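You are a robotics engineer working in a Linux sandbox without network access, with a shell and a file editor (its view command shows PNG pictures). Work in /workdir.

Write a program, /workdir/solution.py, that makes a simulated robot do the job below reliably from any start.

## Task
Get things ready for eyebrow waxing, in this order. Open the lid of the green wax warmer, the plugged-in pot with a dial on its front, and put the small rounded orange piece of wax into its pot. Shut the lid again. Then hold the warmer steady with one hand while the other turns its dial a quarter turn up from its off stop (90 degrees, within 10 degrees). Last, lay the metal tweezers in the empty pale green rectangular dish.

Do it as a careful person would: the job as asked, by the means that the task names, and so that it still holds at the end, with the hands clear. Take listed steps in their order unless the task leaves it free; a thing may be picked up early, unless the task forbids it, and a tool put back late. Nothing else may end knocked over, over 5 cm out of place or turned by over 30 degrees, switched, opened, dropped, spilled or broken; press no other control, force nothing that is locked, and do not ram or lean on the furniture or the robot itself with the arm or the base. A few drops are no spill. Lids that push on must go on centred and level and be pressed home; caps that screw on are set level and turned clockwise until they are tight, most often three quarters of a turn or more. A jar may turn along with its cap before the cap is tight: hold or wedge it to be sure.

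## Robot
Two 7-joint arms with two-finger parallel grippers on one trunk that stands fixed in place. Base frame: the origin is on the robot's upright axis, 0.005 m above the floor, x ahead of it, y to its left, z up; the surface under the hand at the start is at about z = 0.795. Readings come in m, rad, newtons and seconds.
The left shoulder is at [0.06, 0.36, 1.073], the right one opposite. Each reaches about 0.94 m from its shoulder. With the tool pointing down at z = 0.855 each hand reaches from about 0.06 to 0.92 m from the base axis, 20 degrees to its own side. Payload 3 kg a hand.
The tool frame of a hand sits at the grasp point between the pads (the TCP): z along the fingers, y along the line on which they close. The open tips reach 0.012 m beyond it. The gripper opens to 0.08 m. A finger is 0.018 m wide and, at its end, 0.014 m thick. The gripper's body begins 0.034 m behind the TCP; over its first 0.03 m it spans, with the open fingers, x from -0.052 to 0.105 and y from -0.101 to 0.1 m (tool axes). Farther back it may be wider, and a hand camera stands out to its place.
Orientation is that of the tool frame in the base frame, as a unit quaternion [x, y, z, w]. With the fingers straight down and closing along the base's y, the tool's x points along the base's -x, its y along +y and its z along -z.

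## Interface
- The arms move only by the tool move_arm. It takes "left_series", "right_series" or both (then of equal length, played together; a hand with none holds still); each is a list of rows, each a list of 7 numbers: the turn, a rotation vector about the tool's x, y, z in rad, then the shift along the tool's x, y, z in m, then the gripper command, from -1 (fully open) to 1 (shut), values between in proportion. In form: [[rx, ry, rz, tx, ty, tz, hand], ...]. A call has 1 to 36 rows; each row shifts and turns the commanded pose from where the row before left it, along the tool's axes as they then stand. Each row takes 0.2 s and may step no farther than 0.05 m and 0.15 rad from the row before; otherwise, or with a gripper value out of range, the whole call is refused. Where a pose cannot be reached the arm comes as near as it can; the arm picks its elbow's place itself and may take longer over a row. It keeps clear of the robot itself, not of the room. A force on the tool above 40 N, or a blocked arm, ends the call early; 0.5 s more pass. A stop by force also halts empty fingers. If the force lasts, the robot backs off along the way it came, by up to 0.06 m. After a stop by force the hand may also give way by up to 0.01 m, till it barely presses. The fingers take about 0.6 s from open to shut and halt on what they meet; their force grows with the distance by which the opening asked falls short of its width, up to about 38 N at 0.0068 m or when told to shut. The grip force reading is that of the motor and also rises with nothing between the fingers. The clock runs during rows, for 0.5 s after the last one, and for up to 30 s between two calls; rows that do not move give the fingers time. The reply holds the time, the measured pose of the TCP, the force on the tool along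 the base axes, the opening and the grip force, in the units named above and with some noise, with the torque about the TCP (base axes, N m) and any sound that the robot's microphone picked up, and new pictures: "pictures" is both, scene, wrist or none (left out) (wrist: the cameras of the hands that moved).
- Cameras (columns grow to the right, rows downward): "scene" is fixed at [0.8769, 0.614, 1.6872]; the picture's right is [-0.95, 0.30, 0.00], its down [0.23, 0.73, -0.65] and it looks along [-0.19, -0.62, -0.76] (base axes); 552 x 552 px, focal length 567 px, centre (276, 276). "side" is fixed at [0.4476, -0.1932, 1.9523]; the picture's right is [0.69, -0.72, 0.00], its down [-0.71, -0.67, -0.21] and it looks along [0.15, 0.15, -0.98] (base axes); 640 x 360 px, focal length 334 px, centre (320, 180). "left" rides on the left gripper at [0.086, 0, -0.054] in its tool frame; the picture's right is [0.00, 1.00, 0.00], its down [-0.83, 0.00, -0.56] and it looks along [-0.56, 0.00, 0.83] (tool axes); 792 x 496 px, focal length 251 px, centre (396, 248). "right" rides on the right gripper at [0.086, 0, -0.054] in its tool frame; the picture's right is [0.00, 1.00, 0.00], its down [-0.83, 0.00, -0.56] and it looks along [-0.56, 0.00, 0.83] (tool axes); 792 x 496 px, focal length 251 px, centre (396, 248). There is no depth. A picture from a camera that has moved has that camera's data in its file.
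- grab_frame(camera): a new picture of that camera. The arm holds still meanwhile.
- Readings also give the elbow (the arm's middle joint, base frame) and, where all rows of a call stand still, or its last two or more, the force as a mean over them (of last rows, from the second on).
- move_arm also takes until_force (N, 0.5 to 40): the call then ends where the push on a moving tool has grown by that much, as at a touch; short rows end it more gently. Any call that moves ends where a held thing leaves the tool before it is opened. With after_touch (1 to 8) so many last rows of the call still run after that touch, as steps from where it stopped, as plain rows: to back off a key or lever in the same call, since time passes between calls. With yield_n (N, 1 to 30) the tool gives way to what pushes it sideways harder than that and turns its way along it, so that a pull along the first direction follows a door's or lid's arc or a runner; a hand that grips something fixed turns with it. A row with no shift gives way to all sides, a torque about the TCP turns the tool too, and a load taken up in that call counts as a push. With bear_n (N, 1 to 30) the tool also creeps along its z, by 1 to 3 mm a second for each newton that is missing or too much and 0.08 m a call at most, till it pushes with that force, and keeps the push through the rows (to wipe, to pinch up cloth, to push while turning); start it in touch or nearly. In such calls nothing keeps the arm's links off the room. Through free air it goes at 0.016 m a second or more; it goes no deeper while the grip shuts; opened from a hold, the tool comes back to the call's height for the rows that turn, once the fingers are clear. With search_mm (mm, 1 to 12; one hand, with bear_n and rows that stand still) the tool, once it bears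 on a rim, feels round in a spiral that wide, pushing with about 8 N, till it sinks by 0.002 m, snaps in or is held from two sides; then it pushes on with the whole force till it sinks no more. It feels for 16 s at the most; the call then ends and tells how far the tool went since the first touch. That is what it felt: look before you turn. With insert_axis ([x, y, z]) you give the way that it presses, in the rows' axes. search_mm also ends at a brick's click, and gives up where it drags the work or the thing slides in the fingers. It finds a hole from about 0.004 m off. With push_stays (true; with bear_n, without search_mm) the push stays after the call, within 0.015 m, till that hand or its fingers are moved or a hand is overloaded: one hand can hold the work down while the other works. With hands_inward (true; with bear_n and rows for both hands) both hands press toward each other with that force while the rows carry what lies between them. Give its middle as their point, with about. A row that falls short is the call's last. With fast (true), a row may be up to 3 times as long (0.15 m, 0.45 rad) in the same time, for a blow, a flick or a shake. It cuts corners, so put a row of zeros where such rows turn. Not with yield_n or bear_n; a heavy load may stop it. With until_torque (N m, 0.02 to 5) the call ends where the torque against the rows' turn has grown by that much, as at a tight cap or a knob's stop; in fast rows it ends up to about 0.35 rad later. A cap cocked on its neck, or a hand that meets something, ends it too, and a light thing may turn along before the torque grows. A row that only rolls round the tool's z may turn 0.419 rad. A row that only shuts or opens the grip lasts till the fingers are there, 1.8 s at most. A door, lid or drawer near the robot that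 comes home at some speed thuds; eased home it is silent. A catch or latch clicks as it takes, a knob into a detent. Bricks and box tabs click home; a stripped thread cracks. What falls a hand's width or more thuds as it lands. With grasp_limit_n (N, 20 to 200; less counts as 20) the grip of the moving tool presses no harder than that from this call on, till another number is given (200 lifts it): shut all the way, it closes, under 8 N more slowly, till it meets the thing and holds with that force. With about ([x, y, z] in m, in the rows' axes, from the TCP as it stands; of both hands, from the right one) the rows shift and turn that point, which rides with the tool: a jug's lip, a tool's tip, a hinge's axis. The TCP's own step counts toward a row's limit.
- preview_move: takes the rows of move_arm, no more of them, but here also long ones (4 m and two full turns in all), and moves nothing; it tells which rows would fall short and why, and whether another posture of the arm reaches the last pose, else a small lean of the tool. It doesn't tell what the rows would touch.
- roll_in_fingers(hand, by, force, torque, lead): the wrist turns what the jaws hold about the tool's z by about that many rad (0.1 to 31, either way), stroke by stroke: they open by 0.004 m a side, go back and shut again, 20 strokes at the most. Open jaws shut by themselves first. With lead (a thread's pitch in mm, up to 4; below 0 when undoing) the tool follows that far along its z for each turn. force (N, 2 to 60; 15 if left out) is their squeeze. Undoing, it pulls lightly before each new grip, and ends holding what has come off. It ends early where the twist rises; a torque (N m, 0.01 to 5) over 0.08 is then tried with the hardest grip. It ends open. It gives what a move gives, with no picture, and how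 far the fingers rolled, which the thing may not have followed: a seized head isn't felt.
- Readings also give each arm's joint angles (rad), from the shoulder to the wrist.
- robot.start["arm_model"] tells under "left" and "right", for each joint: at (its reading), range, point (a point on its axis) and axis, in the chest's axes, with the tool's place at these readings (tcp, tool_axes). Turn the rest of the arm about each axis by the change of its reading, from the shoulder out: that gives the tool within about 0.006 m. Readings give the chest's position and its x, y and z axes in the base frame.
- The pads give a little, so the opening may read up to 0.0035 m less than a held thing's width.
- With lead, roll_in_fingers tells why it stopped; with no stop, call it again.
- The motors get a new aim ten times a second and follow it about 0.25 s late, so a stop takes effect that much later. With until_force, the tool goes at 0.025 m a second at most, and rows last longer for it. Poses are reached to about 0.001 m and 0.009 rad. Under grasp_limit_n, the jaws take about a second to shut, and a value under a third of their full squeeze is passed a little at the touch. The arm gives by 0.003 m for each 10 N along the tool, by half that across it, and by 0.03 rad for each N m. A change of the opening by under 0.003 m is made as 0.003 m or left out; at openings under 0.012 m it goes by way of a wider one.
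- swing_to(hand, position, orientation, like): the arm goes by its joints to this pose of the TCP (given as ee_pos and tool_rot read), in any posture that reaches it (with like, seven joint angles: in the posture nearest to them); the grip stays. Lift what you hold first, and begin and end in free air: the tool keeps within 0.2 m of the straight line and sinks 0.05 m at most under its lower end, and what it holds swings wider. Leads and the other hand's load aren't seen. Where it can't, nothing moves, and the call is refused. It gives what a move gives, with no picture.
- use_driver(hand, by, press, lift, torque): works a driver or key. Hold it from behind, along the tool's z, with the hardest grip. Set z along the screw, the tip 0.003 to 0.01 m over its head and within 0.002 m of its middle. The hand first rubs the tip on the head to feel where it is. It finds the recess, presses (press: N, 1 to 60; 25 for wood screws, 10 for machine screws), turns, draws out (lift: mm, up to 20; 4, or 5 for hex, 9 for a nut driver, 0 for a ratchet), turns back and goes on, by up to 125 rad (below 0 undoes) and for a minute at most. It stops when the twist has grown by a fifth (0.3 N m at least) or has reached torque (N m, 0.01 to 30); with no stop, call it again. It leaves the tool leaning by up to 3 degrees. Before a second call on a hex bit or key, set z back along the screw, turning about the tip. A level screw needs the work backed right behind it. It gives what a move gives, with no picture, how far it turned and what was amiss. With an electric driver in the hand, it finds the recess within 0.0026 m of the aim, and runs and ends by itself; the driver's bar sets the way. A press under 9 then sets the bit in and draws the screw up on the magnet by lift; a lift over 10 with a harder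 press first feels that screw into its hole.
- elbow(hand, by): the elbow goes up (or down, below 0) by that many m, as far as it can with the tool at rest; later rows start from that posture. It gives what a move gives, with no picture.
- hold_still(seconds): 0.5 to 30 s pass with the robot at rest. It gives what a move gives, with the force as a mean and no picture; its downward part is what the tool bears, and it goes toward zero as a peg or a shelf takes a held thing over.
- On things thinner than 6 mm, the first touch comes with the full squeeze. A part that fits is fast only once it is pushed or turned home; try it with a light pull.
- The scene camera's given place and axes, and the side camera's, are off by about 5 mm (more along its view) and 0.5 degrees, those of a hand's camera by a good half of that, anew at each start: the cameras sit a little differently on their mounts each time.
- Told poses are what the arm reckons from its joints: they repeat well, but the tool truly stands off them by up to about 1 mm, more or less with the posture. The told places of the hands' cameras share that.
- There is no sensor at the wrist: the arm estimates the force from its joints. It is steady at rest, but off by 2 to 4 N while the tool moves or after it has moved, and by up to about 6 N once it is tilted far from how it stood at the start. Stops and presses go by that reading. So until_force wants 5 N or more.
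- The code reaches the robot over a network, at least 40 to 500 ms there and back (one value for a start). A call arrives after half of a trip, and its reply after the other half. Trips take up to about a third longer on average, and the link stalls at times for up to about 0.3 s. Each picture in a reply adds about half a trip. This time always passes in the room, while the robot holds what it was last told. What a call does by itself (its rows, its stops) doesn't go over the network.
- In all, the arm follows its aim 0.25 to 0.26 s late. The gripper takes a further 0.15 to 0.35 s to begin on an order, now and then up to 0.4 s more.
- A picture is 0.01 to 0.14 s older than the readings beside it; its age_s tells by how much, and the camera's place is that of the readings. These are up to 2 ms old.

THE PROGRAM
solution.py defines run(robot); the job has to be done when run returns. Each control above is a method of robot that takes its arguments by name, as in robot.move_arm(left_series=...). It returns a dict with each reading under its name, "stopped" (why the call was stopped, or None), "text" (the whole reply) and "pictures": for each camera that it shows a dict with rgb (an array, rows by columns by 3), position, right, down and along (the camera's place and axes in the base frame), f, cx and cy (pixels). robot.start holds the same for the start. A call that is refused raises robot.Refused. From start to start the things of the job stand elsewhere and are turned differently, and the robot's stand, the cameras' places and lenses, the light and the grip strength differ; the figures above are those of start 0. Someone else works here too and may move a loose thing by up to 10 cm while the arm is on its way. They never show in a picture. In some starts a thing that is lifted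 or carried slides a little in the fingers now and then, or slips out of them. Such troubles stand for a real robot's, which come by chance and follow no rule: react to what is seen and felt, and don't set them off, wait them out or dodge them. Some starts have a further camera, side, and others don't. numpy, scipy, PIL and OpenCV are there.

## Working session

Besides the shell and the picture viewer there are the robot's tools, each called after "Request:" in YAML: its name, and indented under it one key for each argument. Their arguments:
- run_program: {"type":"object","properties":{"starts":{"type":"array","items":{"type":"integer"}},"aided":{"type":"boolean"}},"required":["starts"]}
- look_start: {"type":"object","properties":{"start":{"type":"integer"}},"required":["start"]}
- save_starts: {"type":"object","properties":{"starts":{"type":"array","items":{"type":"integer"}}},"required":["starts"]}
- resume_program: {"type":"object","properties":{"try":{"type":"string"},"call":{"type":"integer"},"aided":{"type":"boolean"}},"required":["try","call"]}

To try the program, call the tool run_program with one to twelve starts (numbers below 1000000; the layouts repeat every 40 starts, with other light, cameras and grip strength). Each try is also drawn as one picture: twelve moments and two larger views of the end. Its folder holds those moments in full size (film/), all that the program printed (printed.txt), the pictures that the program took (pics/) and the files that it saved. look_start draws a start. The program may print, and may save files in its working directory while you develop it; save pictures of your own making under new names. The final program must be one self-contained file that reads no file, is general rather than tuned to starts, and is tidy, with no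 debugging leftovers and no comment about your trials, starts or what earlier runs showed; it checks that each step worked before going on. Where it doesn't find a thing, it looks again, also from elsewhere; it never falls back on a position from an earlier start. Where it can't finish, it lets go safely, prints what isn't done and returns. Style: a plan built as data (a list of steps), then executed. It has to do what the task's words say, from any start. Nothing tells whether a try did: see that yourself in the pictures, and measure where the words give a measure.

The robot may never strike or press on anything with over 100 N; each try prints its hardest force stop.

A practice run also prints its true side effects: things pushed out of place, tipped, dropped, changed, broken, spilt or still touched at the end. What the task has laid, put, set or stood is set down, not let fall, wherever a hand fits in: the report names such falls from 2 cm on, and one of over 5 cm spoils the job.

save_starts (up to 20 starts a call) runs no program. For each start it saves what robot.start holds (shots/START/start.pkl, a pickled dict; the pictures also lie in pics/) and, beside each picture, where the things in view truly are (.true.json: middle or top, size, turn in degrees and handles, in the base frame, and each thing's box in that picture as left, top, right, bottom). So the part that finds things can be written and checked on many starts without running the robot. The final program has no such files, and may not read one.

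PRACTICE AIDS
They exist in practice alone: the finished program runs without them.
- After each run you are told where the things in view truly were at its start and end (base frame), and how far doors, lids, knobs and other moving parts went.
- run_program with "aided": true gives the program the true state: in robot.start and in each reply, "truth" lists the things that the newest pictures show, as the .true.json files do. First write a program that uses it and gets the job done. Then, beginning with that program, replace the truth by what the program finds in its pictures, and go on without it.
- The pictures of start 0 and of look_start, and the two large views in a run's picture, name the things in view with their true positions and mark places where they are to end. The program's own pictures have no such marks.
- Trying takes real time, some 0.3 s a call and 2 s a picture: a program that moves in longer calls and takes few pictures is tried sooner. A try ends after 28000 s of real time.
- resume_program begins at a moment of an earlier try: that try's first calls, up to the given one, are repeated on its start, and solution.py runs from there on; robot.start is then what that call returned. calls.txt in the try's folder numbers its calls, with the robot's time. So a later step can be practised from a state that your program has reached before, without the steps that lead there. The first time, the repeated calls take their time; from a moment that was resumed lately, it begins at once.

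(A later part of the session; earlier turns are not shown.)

Request:
run_program:
  starts: [82,1001,1005,1006,1007,1008,1009,1010,1011,1012,1015,1034]

```text
start 82: the program ran to its end; ended at 313 s after 152 calls; force stops 0; side effects: none; picture: runs/032_start82/film.png
truly, at the start (base frame, m): wax warmer lid middle [0.817, -0.038, 0.925], turned to 6.0 degrees (shut 0.0, open 100.0); wax block middle [0.486, -0.013, 0.819], turned 109.0 degrees; wax warmer middle [0.813, -0.038, 0.859], turned -94.0 degrees; wax warmer dial middle [0.728, -0.021, 0.851], turned to 0.0 degrees (shut 0.0, open 140.0); tweezers middle [0.425, 0.215, 0.813], turned -142.0 degrees; wax dish middle [0.46, -0.243, 0.819], turned 105.0 degrees; makeup mirror head middle [0.819, -0.279, 1.042], turned to 0.0 degrees (shut 0.0, open 40.0); nail polish bottle middle [0.911, -0.317, 1.377], turned -90.0 degrees; dabber dish middle [0.583, -0.151, 0.9], slid to -0.0 (shut 0.0, open 0.004); hot roller middle [0.632, 0.201, 0.841], turned -94.0 degrees; hot roller middle [0.638, 0.28, 0.841], turned -94.0 degrees; hot roller middle [0.682, 0.237, 0.841], turned -94.0 degrees; hot roller middle [0.688, 0.317, 0.841], turned -94.0 degrees; spare toothbrush head middle [0.614, 0.403, 0.848], turned -94.0 degrees; polish remover dabber middle [0.583, -0.151, 0.851], turned -94.0 degrees; gel pot lid middle [0.574, -0.26, 0.837], turned -94.0 degrees
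truly, at the end (base frame, m): wax warmer lid middle [0.809, -0.039, 0.918], turned to -0.0 degrees (shut 0.0, open 100.0); wax block middle [43.235, 14.376, -99.981], turned 95.0 degrees; wax warmer middle [0.806, -0.038, 0.859], turned -94.0 degrees; wax warmer dial middle [0.721, -0.023, 0.851], turned to 90.8 degrees (shut 0.0, open 140.0); tweezers middle [0.459, -0.242, 0.817], turned -166.0 degrees; wax dish middle [0.46, -0.243, 0.819], turned 105.0 degrees; fifth false fingernail middle [0.564, -0.392, 0.829], turned -94.0 degrees; fourth false fingernail middle [0.566, -0.376, 0.829], turned -94.0 degrees; third false fingernail middle [0.567, -0.36, 0.829], turned -94.0 degrees; spare toothbrush head middle [0.614, 0.403, 0.848], turned -94.0 degrees; second false fingernail middle [0.568, -0.344, 0.829], turned -94.0 degrees; first false fingernail middle [0.569, -0.328, 0.829], turned -94.0 degrees; press-on nail stand middle [0.567, -0.36, 0.819], turned -94.0 degrees; fifth false fingernail middle [0.614, -0.396, 0.829], turned -94.0 degrees; fourth false fingernail middle [0.615, -0.38, 0.829], turned -94.0 degrees; third false fingernail middle [0.617, -0.364, 0.829], turned -94.0 degrees
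truly, parts that move: wax warmer lid turns from 0 (shut) to 100 (open) degrees: 6 at the start, 0 to 93 on the way, -0 at the end; wax warmer dial turns from 0 (shut) to 140 (open) degrees: 0 at the start, 0 to 90.8 on the way, 90.8 at the end; makeup mirror head turns from 0 (shut) to 40 (open) degrees: 0 at the start, 0 to 0 on the way, 0 at the end; dabber dish slides from 0 (shut) to 4 (open) mm: -0 at the start, -0 to -0 on the way, -0 at the end; roller set switch turns from -11 (shut) to 11 (open) degrees: -11 at the start, -11 to -11 on the way, -11 at the end; roller set lid turns from 0 (shut) to 92 (open) degrees: -0 at the start, -0 to -0 on the way, -0 at the end; mirror light button slides from 0 (shut) to 2 (open) mm: -0 at the start, -0 to -0 on the way, -0 at the end
Done.

start 1001: the program ran to its end; ended at 345 s after 179 calls; force stops 0; side effects: none; picture: runs/032_start1001/film.png
truly, at the start (base frame, m): wax warmer lid middle [0.885, -0.064, 0.938], turned to 18.0 degrees (shut 0.0, open 100.0); wax block middle [0.474, 0.156, 0.818], turned -167.0 degrees; wax warmer middle [0.877, -0.064, 0.858], turned -95.0 degrees; wax warmer dial middle [0.792, -0.046, 0.85], turned to 0.0 degrees (shut 0.0, open 140.0); tweezers middle [0.401, -0.214, 0.812], turned 20.0 degrees; wax dish middle [0.441, -0.408, 0.818], turned 148.0 degrees; dabber dish middle [0.645, -0.174, 0.899], slid to -0.0 (shut 0.0, open 0.004); makeup mirror head middle [0.88, -0.305, 1.041], turned to 0.0 degrees (shut 0.0, open 40.0); gel pot lid middle [0.636, -0.284, 0.836], turned -95.0 degrees; first false fingernail middle [0.63, -0.352, 0.829], turned -95.0 degrees; second false fingernail middle [0.629, -0.368, 0.829], turned -95.0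 degrees; third false fingernail middle [0.627, -0.384, 0.829], turned -95.0 degrees; fourth false fingernail middle [0.626, -0.4, 0.829], turned -95.0 degrees; first false fingernail middle [0.68, -0.356, 0.829], turned -95.0 degrees; fifth false fingernail middle [0.625, -0.415, 0.829], turned -95.0 degrees; second false fingernail middle [0.679, -0.372, 0.829], turned -95.0 degrees
truly, at the end (base frame, m): wax warmer lid middle [0.877, -0.063, 0.918], turned to -0.0 degrees (shut 0.0, open 100.0); wax block middle [43.44, 13.926, -99.982], turned -165.0 degrees; wax warmer middle [0.874, -0.063, 0.858], turned -93.0 degrees; wax warmer dial middle [0.789, -0.048, 0.85], turned to 90.1 degrees (shut 0.0, open 140.0); tweezers middle [0.442, -0.407, 0.816], turned 60.0 degrees; wax dish middle [0.441, -0.408, 0.818], turned 148.0 degrees; fifth false fingernail middle [0.625, -0.415, 0.829], turned -95.0 degrees; fourth false fingernail middle [0.626, -0.4, 0.829], turned -95.0 degrees; third false fingernail middle [0.627, -0.384, 0.829], turned -95.0 degrees; second false fingernail middle [0.629, -0.368, 0.829], turned -95.0 degrees; first false fingernail middle [0.63, -0.352, 0.829], turned -95.0 degrees
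truly, parts that move: wax warmer lid turns from 0 (shut) to 100 (open) degrees: 18 at the start, -0 to 92.5 on the way, -0 at the end; wax warmer dial turns from 0 (shut) to 140 (open) degrees: 0 at the start, 0 to 90.1 on the way, 90.1 at the end; dabber dish slides from 0 (shut) to 4 (open) mm: -0 at the start, -0 to -0 on the way, -0 at the end; makeup mirror head turns from 0 (shut) to 40 (open) degrees: 0 at the start, 0 to 0 on the way, 0 at the end; mirror light button slides from 0 (shut) to 2 (open) mm: -0 at the start, -0 to -0 on the way, -0 at the end; roller set switch turns from -11 (shut) to 11 (open) degrees: -11 at the start, -11 to -11 on the way, -11 at the end; roller set lid turns from 0 (shut) to 92 (open) degrees: -0 at the start, -0 to -0 on the way, -0 at the end; nail care drawer slides from 0 (shut) to 425 (open) mm: 0 at the start, 0 to 0 on the way, 0 at the end
put the wax into the pot: no arm gets there with room to spare
put the wax into the pot: no arm gets there with room to spare
Done.

start 1005: the simulator could not run this start; take another

start 1006: the simulator could not run this start; take another

start 1007: the program ran to its end; ended at 339 s after 164 calls; force stops 0; side effects: none; picture: runs/032_start1007/film.png
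truly, at the start (base frame, m): wax warmer lid middle [0.848, -0.026, 0.915], turned to 8.7 degrees (shut 0.0, open 100.0); wax block middle [0.489, 0.274, 0.805], turned 105.0 degrees; wax warmer middle [0.843, -0.026, 0.845], turned -91.0 degrees; wax warmer dial middle [0.758, -0.014, 0.837], turned to 0.0 degrees (shut 0.0, open 140.0); tweezers middle [0.369, 0.13, 0.799], turned 89.0 degrees; wax dish middle [0.475, -0.336, 0.805], turned 148.0 degrees; makeup mirror head middle [0.861, -0.266, 1.028], turned to 0.0 degrees (shut 0.0, open 40.0); dabber dish middle [0.619, -0.15, 0.886], slid to -0.0 (shut 0.0, open 0.004); polish remover dabber middle [0.619, -0.15, 0.837], turned -91.0 degrees; gel pot lid middle [0.616, -0.26, 0.823], turned -91.0 degrees; gel polish pot middle [0.616, -0.26, 0.807], turned -91.0 degrees; first false fingernail middle [0.614, -0.328, 0.815], turned -91.0 degrees; first false fingernail middle [0.664, -0.329, 0.815], turned -91.0 degrees; second false fingernail middle [0.614, -0.344, 0.815], turned -91.0 degrees; nail gel brush middle [0.677, -0.222, 0.801], turned 4.0 degrees; second false fingernail middle [0.664, -0.345, 0.815], turned -91.0 degrees
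truly, at the end (base frame, m): wax warmer lid middle [0.844, -0.029, 0.904], turned to -0.0 degrees (shut 0.0, open 100.0); wax block middle [42.488, 16.498, -99.995], turned 117.0 degrees; wax warmer middle [0.841, -0.028, 0.845], turned -92.0 degrees; wax warmer dial middle [0.755, -0.016, 0.837], turned to 88.7 degrees (shut 0.0, open 140.0); tweezers middle [0.475, -0.334, 0.803], turned 61.0 degrees; wax dish middle [0.475, -0.336, 0.805], turned 148.0 degrees; spare toothbrush head middle [0.623, 0.435, 0.834], turned -91.0 degrees; spare toothbrush head middle [0.623, 0.405, 0.834], turned -91.0 degrees; fifth false fingernail middle [0.613, -0.392, 0.815], turned -91.0 degrees; fourth false fingernail middle [0.613, -0.376, 0.815], turned -91.0 degrees; third false fingernail middle [0.613, -0.36, 0.815], turned -91.0 degrees; second false fingernail middle [0.614, -0.344, 0.815], turned -91.0 degrees; first false fingernail middle [0.614, -0.328, 0.815], turned -91.0 degrees; press-on nail stand middle [0.613, -0.36, 0.805], turned -91.0 degrees
truly, parts that move: wax warmer lid turns from 0 (shut) to 100 (open) degrees: 8.7 at the start, 0 to 92.5 on the way, -0 at the end; wax warmer dial turns from 0 (shut) to 140 (open) degrees: 0 at the start, 0 to 88.7 on the way, 88.7 at the end; makeup mirror head turns from 0 (shut) to 40 (open) degrees: 0 at the start, 0 to 0 on the way, 0 at the end; dabber dish slides from 0 (shut) to 4 (open) mm: -0 at the start, -0 to -0 on the way, -0 at the end; mirror light button slides from 0 (shut) to 2 (open) mm: -0 at the start, -0 to -0 on the way, -0 at the end; roller set switch turns from -11 (shut) to 11 (open) degrees: -11 at the start, -11 to -11 on the way, -11 at the end; roller set lid turns from 0 (shut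) to 92 (open) degrees: -0 at the start, -0 to -0 on the way, -0 at the end; nail care drawer slides from 0 (shut) to 425 (open) mm: 0 at the start, 0 to 0 on the way, 0 at the end
Done.

start 1008: the program ran to its end; ended at 303 s after 147 calls; force stops 0; side effects: none; picture: runs/032_start1008/film.png
truly, at the start (base frame, m): wax warmer lid middle [0.824, 0.073, 0.907], turned to -0.0 degrees (shut 0.0, open 100.0); wax block middle [0.648, 0.152, 0.807], turned 94.0 degrees; wax warmer middle [0.822, 0.072, 0.847], turned -84.0 degrees; wax warmer dial middle [0.735, 0.074, 0.839], turned to 0.0 degrees (shut 0.0, open 140.0); tweezers middle [0.535, 0.0, 0.801], turned 177.0 degrees; wax dish middle [0.427, -0.292, 0.807], turned -108.0 degrees; dabber dish middle [0.614, -0.079, 0.888], slid to -0.0 (shut 0.0, open 0.004); hot roller middle [0.602, 0.276, 0.829], turned -84.0 degrees; makeup mirror head middle [0.869, -0.164, 1.03], turned to 0.0 degrees (shut 0.0, open 40.0); hot roller middle [0.645, 0.32, 0.829], turned -84.0 degrees; hot roller middle [0.594, 0.355, 0.829], turned -84.0 degrees; roller set lid middle [0.795, 0.361, 0.889], turned to -0.0 degrees (shut 0.0, open 92.0); hot roller middle [0.637, 0.4, 0.829], turned -84.0 degrees; polish remover dabber middle [0.614, -0.079, 0.84], turned -84.0 degrees; roller set switch middle [0.726, 0.284, 0.819], turned to -11.0 degrees (shut -11.0, open 11.0); gel pot lid middle [0.625, -0.188, 0.825], turned -84.0 degrees
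truly, at the end (base frame, m): wax warmer lid middle [0.825, 0.075, 0.907], turned to -0.0 degrees (shut 0.0, open 100.0); wax block middle [40.081, 21.66, -99.993], turned 103.0 degrees; wax warmer middle [0.822, 0.075, 0.847], turned -83.0 degrees; wax warmer dial middle [0.735, 0.074, 0.839], turned to 90.3 degrees (shut 0.0, open 140.0); tweezers middle [0.427, -0.294, 0.805], turned 162.0 degrees; wax dish middle [0.427, -0.292, 0.807], turned -108.0 degrees; fan timer dial middle [0.265, -0.71, 1.193], turned to 0.0 degrees (shut 0.0, open 270.0); spare toothbrush head middle [0.549, 0.472, 0.836], turned -84.0 degrees; spare toothbrush head middle [0.546, 0.502, 0.836], turned -84.0 degrees; hot roller middle [0.594, 0.355, 0.829], turned -84.0 degrees; hot roller middle [0.637, 0.4, 0.829], turned -84.0 degrees; hot roller middle [0.602, 0.276, 0.829], turned -84.0 degrees
truly, parts that move: wax warmer lid turns from 0 (shut) to 100 (open) degrees: -0 at the start, -0 to 93.4 on the way, -0 at the end; wax warmer dial turns from 0 (shut) to 140 (open) degrees: 0 at the start, 0 to 90.3 on the way, 90.3 at the end; dabber dish slides from 0 (shut) to 4 (open) mm: -0 at the start, -0 to -0 on the way, -0 at the end; makeup mirror head turns from 0 (shut) to 40 (open) degrees: 0 at the start, 0 to 0 on the way, 0 at the end; roller set lid turns from 0 (shut) to 92 (open) degrees: -0 at the start, -0 to -0 on the way, -0 at the end; roller set switch turns from -11 (shut) to 11 (open) degrees: -11 at the start, -11 to -11 on the way, -11 at the end; fan timer dial turns from 0 (shut) to 270 (open) degrees: 0 at the start, 0 to 0 on the way, 0 at the end; mirror light button slides from 0 (shut) to 2 (open) mm: -0 at the start, -0 to -0 on the way, -0 at the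 end
Done.

start 1009: the program ran to its end; ended at 356 s after 148 calls; force stops 0; side effects: none; picture: runs/032_start1009/film.png
truly, at the start (base frame, m): wax warmer lid middle [0.837, -0.053, 0.933], turned to 14.5 degrees (shut 0.0, open 100.0); wax block middle [0.663, -0.053, 0.816], turned -64.0 degrees; wax warmer middle [0.83, -0.054, 0.856], turned -84.0 degrees; wax warmer dial middle [0.743, -0.053, 0.848], turned to 0.0 degrees (shut 0.0, open 140.0); tweezers middle [0.383, -0.022, 0.81], turned 24.0 degrees; wax dish middle [0.455, -0.347, 0.816], turned 101.0 degrees; dabber dish middle [0.618, -0.175, 0.897], slid to -0.0 (shut 0.0, open 0.004); gel pot lid middle [0.617, -0.285, 0.834], turned -91.0 degrees; makeup mirror head middle [0.862, -0.288, 1.039], turned to 0.0 degrees (shut 0.0, open 40.0); first false fingernail middle [0.616, -0.353, 0.827], turned -91.0 degrees; second false fingernail middle [0.616, -0.369, 0.827], turned -91.0 degrees; third false fingernail middle [0.616, -0.385, 0.827], turned -91.0 degrees; fourth false fingernail middle [0.616, -0.401, 0.827], turned -91.0 degrees; polish remover dabber middle [0.618, -0.175, 0.849], turned -91.0 degrees; fifth false fingernail middle [0.616, -0.417, 0.827], turned -91.0 degrees; gel polish pot middle [0.617, -0.285, 0.818], turned -91.0 degrees
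truly, at the end (base frame, m): wax warmer lid middle [0.834, -0.052, 0.916], turned to -0.0 degrees (shut 0.0, open 100.0); wax block middle [42.235, 17.096, -99.984], turned -93.0 degrees; wax warmer middle [0.832, -0.053, 0.856], turned -83.0 degrees; wax warmer dial middle [0.745, -0.053, 0.848], turned to 88.1 degrees (shut 0.0, open 140.0); tweezers middle [0.455, -0.343, 0.814], turned 11.0 degrees; wax dish middle [0.455, -0.347, 0.816], turned 101.0 degrees; fan timer dial middle [0.202, -0.764, 1.202], turned to 0.0 degrees (shut 0.0, open 270.0); spare toothbrush head middle [0.614, 0.41, 0.845], turned -91.0 degrees; spare toothbrush head middle [0.614, 0.38, 0.845], turned -91.0 degrees; fifth false fingernail middle [0.616, -0.417, 0.827], turned -91.0 degrees; fourth false fingernail middle [0.616, -0.401, 0.827], turned -91.0 degrees; third false fingernail middle [0.616, -0.385, 0.827], turned -91.0 degrees; second false fingernail middle [0.616, -0.369, 0.827], turned -91.0 degrees; first false fingernail middle [0.616, -0.353, 0.827], turned -91.0 degrees; press-on nail stand middle [0.616, -0.385, 0.816], turned -91.0 degrees
truly, parts that move: wax warmer lid turns from 0 (shut) to 100 (open) degrees: 14.5 at the start, -0 to 93 on the way, -0 at the end; wax warmer dial turns from 0 (shut) to 140 (open) degrees: 0 at the start, 0 to 88.1 on the way, 88.1 at the end; dabber dish slides from 0 (shut) to 4 (open) mm: -0 at the start, -0 to -0 on the way, -0 at the end; makeup mirror head turns from 0 (shut) to 40 (open) degrees: 0 at the start, 0 to 0 on the way, 0 at the end; mirror light button slides from 0 (shut) to 2 (open) mm: -0 at the start, -0 to -0 on the way, -0 at the end; roller set switch turns from -11 (shut) to 11 (open) degrees: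 -11 at the start, -11 to -11 on the way, -11 at the end; roller set lid turns from 0 (shut) to 92 (open) degrees: -0 at the start, -0 to -0 on the way, -0 at the end; nail care drawer slides from 0 (shut) to 425 (open) mm: 0 at the start, 0 to 0 on the way, 0 at the end
Done.

start 1010: the program ran to its end; ended at 360 s after 154 calls; force stops 0; side effects: none; picture: runs/032_start1010/film.png
truly, at the start (base frame, m): wax warmer lid middle [0.879, -0.071, 0.927], turned to 10.7 degrees (shut 0.0, open 100.0); wax block middle [0.613, -0.014, 0.815], turned -167.0 degrees; wax warmer middle [0.874, -0.07, 0.855], turned -96.0 degrees; wax warmer dial middle [0.79, -0.05, 0.847], turned to 0.0 degrees (shut 0.0, open 140.0); tweezers middle [0.531, 0.062, 0.809], turned 29.0 degrees; wax dish middle [0.492, -0.166, 0.815], turned 67.0 degrees; hot roller middle [0.711, 0.254, 0.837], turned -96.0 degrees; hot roller middle [0.702, 0.175, 0.837], turned -96.0 degrees; spare toothbrush head middle [0.692, 0.378, 0.844], turned -96.0 degrees; hot roller middle [0.762, 0.289, 0.837], turned -96.0 degrees; hot roller middle [0.753, 0.209, 0.837], turned -96.0 degrees; dabber dish middle [0.639, -0.174, 0.896], slid to -0.0 (shut 0.0, open 0.004); spare toothbrush head middle [0.695, 0.408, 0.844], turned -96.0 degrees; makeup mirror head middle [0.87, -0.311, 1.038], turned to 0.0 degrees (shut 0.0, open 40.0); roller set lid middle [0.909, 0.218, 0.896], turned to -0.0 degrees (shut 0.0, open 92.0); gel pot lid middle [0.627, -0.284, 0.833], turned -96.0 degrees
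truly, at the end (base frame, m): wax warmer lid middle [0.876, -0.07, 0.915], turned to -0.0 degrees (shut 0.0, open 100.0); wax block middle [43.804, 12.75, -99.985], turned 177.0 degrees; wax warmer middle [0.873, -0.07, 0.855], turned -95.0 degrees; wax warmer dial middle [0.788, -0.052, 0.847], turned to 88.4 degrees (shut 0.0, open 140.0); tweezers middle [0.493, -0.161, 0.813], turned 154.0 degrees; wax dish middle [0.492, -0.166, 0.815], turned 67.0 degrees; fifth false fingernail middle [0.612, -0.415, 0.826], turned -96.0 degrees; fourth false fingernail middle [0.614, -0.399, 0.826], turned -96.0 degrees; third false fingernail middle [0.616, -0.383, 0.826], turned -96.0 degrees; second false fingernail middle [0.617, -0.367, 0.826], turned -96.0 degrees; first false fingernail middle [0.619, -0.351, 0.826], turned -96.0 degrees; press-on nail stand middle [0.616, -0.383, 0.815], turned -96.0 degrees
truly, parts that move: wax warmer lid turns from 0 (shut) to 100 (open) degrees: 10.7 at the start, -0 to 93.1 on the way, -0 at the end; wax warmer dial turns from 0 (shut) to 140 (open) degrees: 0 at the start, 0 to 88.4 on the way, 88.4 at the end; dabber dish slides from 0 (shut) to 4 (open) mm: -0 at the start, -0 to -0 on the way, -0 at the end; makeup mirror head turns from 0 (shut) to 40 (open) degrees: 0 at the start, 0 to 0 on the way, 0 at the end; roller set lid turns from 0 (shut) to 92 (open) degrees: -0 at the start, -0 to -0 on the way, -0 at the end; mirror light button slides from 0 (shut) to 2 (open) mm: -0 at the start, -0 to -0 on the way, -0 at the end; roller set switch turns from -11 (shut) to 11 (open) degrees: -11 at the start, -11 to -11 on the way, -11 at the end; nail care drawer slides from 0 (shut) to 425 (open) mm: 40.3 at the start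, 40.3 to 40.3 on the way, 40.3 at the end
Done.

start 1011: the simulator could not run this start; take another

start 1012: the program ran to its end; ended at 307 s after 154 calls; force stops 0; side effects: none; picture: runs/032_start1012/film.png
truly, at the start (base frame, m): wax warmer lid middle [0.806, 0.02, 0.918], turned to -0.0 degrees (shut 0.0, open 100.0); wax block middle [0.403, 0.177, 0.819], turned 119.0 degrees; wax warmer middle [0.803, 0.019, 0.859], turned -86.0 degrees; wax warmer dial middle [0.716, 0.023, 0.851], turned to 0.0 degrees (shut 0.0, open 140.0); tweezers middle [0.489, 0.092, 0.813], turned 42.0 degrees; wax dish middle [0.452, -0.049, 0.819], turned 163.0 degrees; hot roller middle [0.59, 0.229, 0.841], turned -86.0 degrees; dabber dish middle [0.591, -0.125, 0.9], slid to -0.0 (shut 0.0, open 0.004); hot roller middle [0.634, 0.272, 0.841], turned -86.0 degrees; hot roller middle [0.584, 0.309, 0.841], turned -86.0 degrees; makeup mirror head middle [0.843, -0.219, 1.042], turned to 0.0 degrees (shut 0.0, open 40.0); roller set lid middle [0.786, 0.309, 0.9], turned to -0.0 degrees (shut 0.0, open 92.0); hot roller middle [0.628, 0.352, 0.841], turned -86.0 degrees; roller set switch middle [0.714, 0.234, 0.83], turned to -11.0 degrees (shut -11.0, open 11.0); spare toothbrush head middle [0.543, 0.428, 0.848], turned -86.0 degrees; polish remover dabber middle [0.591, -0.125, 0.851], turned -86.0 degrees
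truly, at the end (base frame, m): wax warmer lid middle [0.804, 0.018, 0.918], turned to -0.0 degrees (shut 0.0, open 100.0); wax block middle [40.733, 20.339, -99.981], turned 100.0 degrees; wax warmer middle [0.801, 0.018, 0.859], turned -85.0 degrees; wax warmer dial middle [0.715, 0.021, 0.851], turned to 90.5 degrees (shut 0.0, open 140.0); tweezers middle [0.452, -0.048, 0.817], turned 74.0 degrees; wax dish middle [0.452, -0.049, 0.819], turned 163.0 degrees; fan timer dial middle [0.222, -0.745, 1.205], turned to 0.0 degrees (shut 0.0, open 270.0); spare toothbrush head middle [0.541, 0.458, 0.848], turned -86.0 degrees; spare toothbrush head middle [0.543, 0.428, 0.848], turned -86.0 degrees; hot roller middle [0.584, 0.309, 0.841], turned -86.0 degrees; fifth false fingernail middle [0.607, -0.367, 0.829], turned -86.0 degrees; fourth false fingernail middle [0.606, -0.351, 0.829], turned -86.0 degrees; hot roller middle [0.628, 0.352, 0.841], turned -86.0 degrees; third false fingernail middle [0.605, -0.335, 0.829], turned -86.0 degrees; second false fingernail middle [0.604, -0.319, 0.829], turned -86.0 degrees; first false fingernail middle [0.603, -0.303, 0.829], turned -86.0 degrees
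truly, parts that move: wax warmer lid turns from 0 (shut) to 100 (open) degrees: -0 at the start, -0 to 93.1 on the way, -0 at the end; wax warmer dial turns from 0 (shut) to 140 (open) degrees: 0 at the start, 0 to 90.5 on the way, 90.5 at the end; dabber dish slides from 0 (shut) to 4 (open) mm: -0 at the start, -0 to -0 on the way, -0 at the end; makeup mirror head turns from 0 (shut) to 40 (open) degrees: 0 at the start, 0 to 0 on the way, 0 at the end; roller set lid turns from 0 (shut) to 92 (open) degrees: -0 at the start, -0 to -0 on the way, -0 at the end; roller set switch turns from -11 (shut) to 11 (open) degrees: -11 at the start, -11 to -11 on the way, -11 at the end; mirror light button slides from 0 (shut) to 2 (open) mm: -0 at the start, -0 to -0 on the way, -0 at the end; fan timer dial turns from 0 (shut) to 270 (open) degrees: 0 at the start, 0 to 0 on the way, 0 at the end
Done.

start 1015: the simulator could not run this start; take another

start 1034: the program ran to its end; ended at 324 s after 146 calls; force stops 0; side effects: none; picture: runs/032_start1034/film.png
truly, at the start (base frame, m): wax warmer lid middle [0.802, 0.125, 0.922], turned to 14.8 degrees (shut 0.0, open 100.0); wax block middle [0.506, 0.114, 0.805], turned 80.0 degrees; wax warmer middle [0.795, 0.125, 0.845], turned -85.0 degrees; wax warmer dial middle [0.708, 0.127, 0.837], turned to 0.0 degrees (shut 0.0, open 140.0); tweezers middle [0.523, 0.041, 0.799], turned -72.0 degrees; wax dish middle [0.468, -0.293, 0.805], turned -64.0 degrees; makeup mirror head middle [0.841, -0.112, 1.028], turned to 0.0 degrees (shut 0.0, open 40.0); dabber dish middle [0.586, -0.025, 0.886], slid to -0.0 (shut 0.0, open 0.004); hot roller middle [0.576, 0.329,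 0.827], turned -85.0 degrees; hot roller middle [0.619, 0.373, 0.827], turned -85.0 degrees; gel pot lid middle [0.597, -0.135, 0.823], turned -85.0 degrees; hot roller middle [0.569, 0.409, 0.827], turned -85.0 degrees; polish remover dabber middle [0.586, -0.025, 0.837], turned -85.0 degrees; first false fingernail middle [0.603, -0.203, 0.815], turned -85.0 degrees; first false fingernail middle [0.653, -0.198, 0.815], turned -85.0 degrees; roller set switch middle [0.7, 0.337, 0.816], turned to -11.0 degrees (shut -11.0, open 11.0)
truly, at the end (base frame, m): wax warmer lid middle [0.796, 0.126, 0.904], turned to -0.0 degrees (shut 0.0, open 100.0); wax block middle [40.189, 21.464, -99.995], turned 75.0 degrees; wax warmer middle [0.793, 0.126, 0.845], turned -84.0 degrees; wax warmer dial middle [0.706, 0.126, 0.837], turned to 89.6 degrees (shut 0.0, open 140.0); tweezers middle [0.469, -0.293, 0.803], turned -150.0 degrees; wax dish middle [0.468, -0.293, 0.805], turned -64.0 degrees; spare toothbrush head middle [0.525, 0.526, 0.834], turned -85.0 degrees; spare toothbrush head middle [0.522, 0.556, 0.834], turned -85.0 degrees; hot roller middle [0.569, 0.409, 0.827], turned -85.0 degrees; hot roller middle [0.576, 0.329, 0.827], turned -85.0 degrees; hot roller middle [0.612, 0.453, 0.827], turned -85.0 degrees; hot roller middle [0.619, 0.373, 0.827], turned -85.0 degrees
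truly, parts that move: wax warmer lid turns from 0 (shut) to 100 (open) degrees: 14.8 at the start, -0 to 93.8 on the way, -0 at the end; wax warmer dial turns from 0 (shut) to 140 (open) degrees: 0 at the start, 0 to 89.6 on the way, 89.6 at the end; makeup mirror head turns from 0 (shut) to 40 (open) degrees: 0 at the start, 0 to 0 on the way, 0 at the end; dabber dish slides from 0 (shut) to 4 (open) mm: -0 at the start, -0 to -0 on the way, -0 at the end; roller set switch turns from -11 (shut) to 11 (open) degrees: -11 at the start, -11 to -11 on the way, -11 at the end; roller set lid turns from 0 (shut) to 92 (open) degrees: -0 at the start, -0 to -0 on the way, -0 at the end; mirror light button slides from 0 (shut) to 2 (open) mm: -0 at the start, -0 to -0 on the way, -0 at the end; first aid drawer slides from 0 (shut) to 425 (open) mm: 0 at the start, 0 to 0 on the way, 0 at the end
Done.
```

```bash
cd /workdir && ls && cmp solution.py dev/final_v2.py && echo same && wc -l solution.py && ls -d tries/* runs/* 2>/dev/null | tail -20
```

```text
__pycache__
build.sh
dev
pics
runs
shots
solution.py
src
start0
same
1317 solution.py
runs/027_start38
runs/027_start6
runs/028_start12
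runs/028_start38
runs/028_start6
runs/030_start47
runs/030_start48
runs/030_start50
runs/030_start59
runs/030_start61
runs/030_start74
runs/031_start74
runs/032_start1001
runs/032_start1007
runs/032_start1008
runs/032_start1009
runs/032_start1010
runs/032_start1012
runs/032_start1034
runs/032_start82
```

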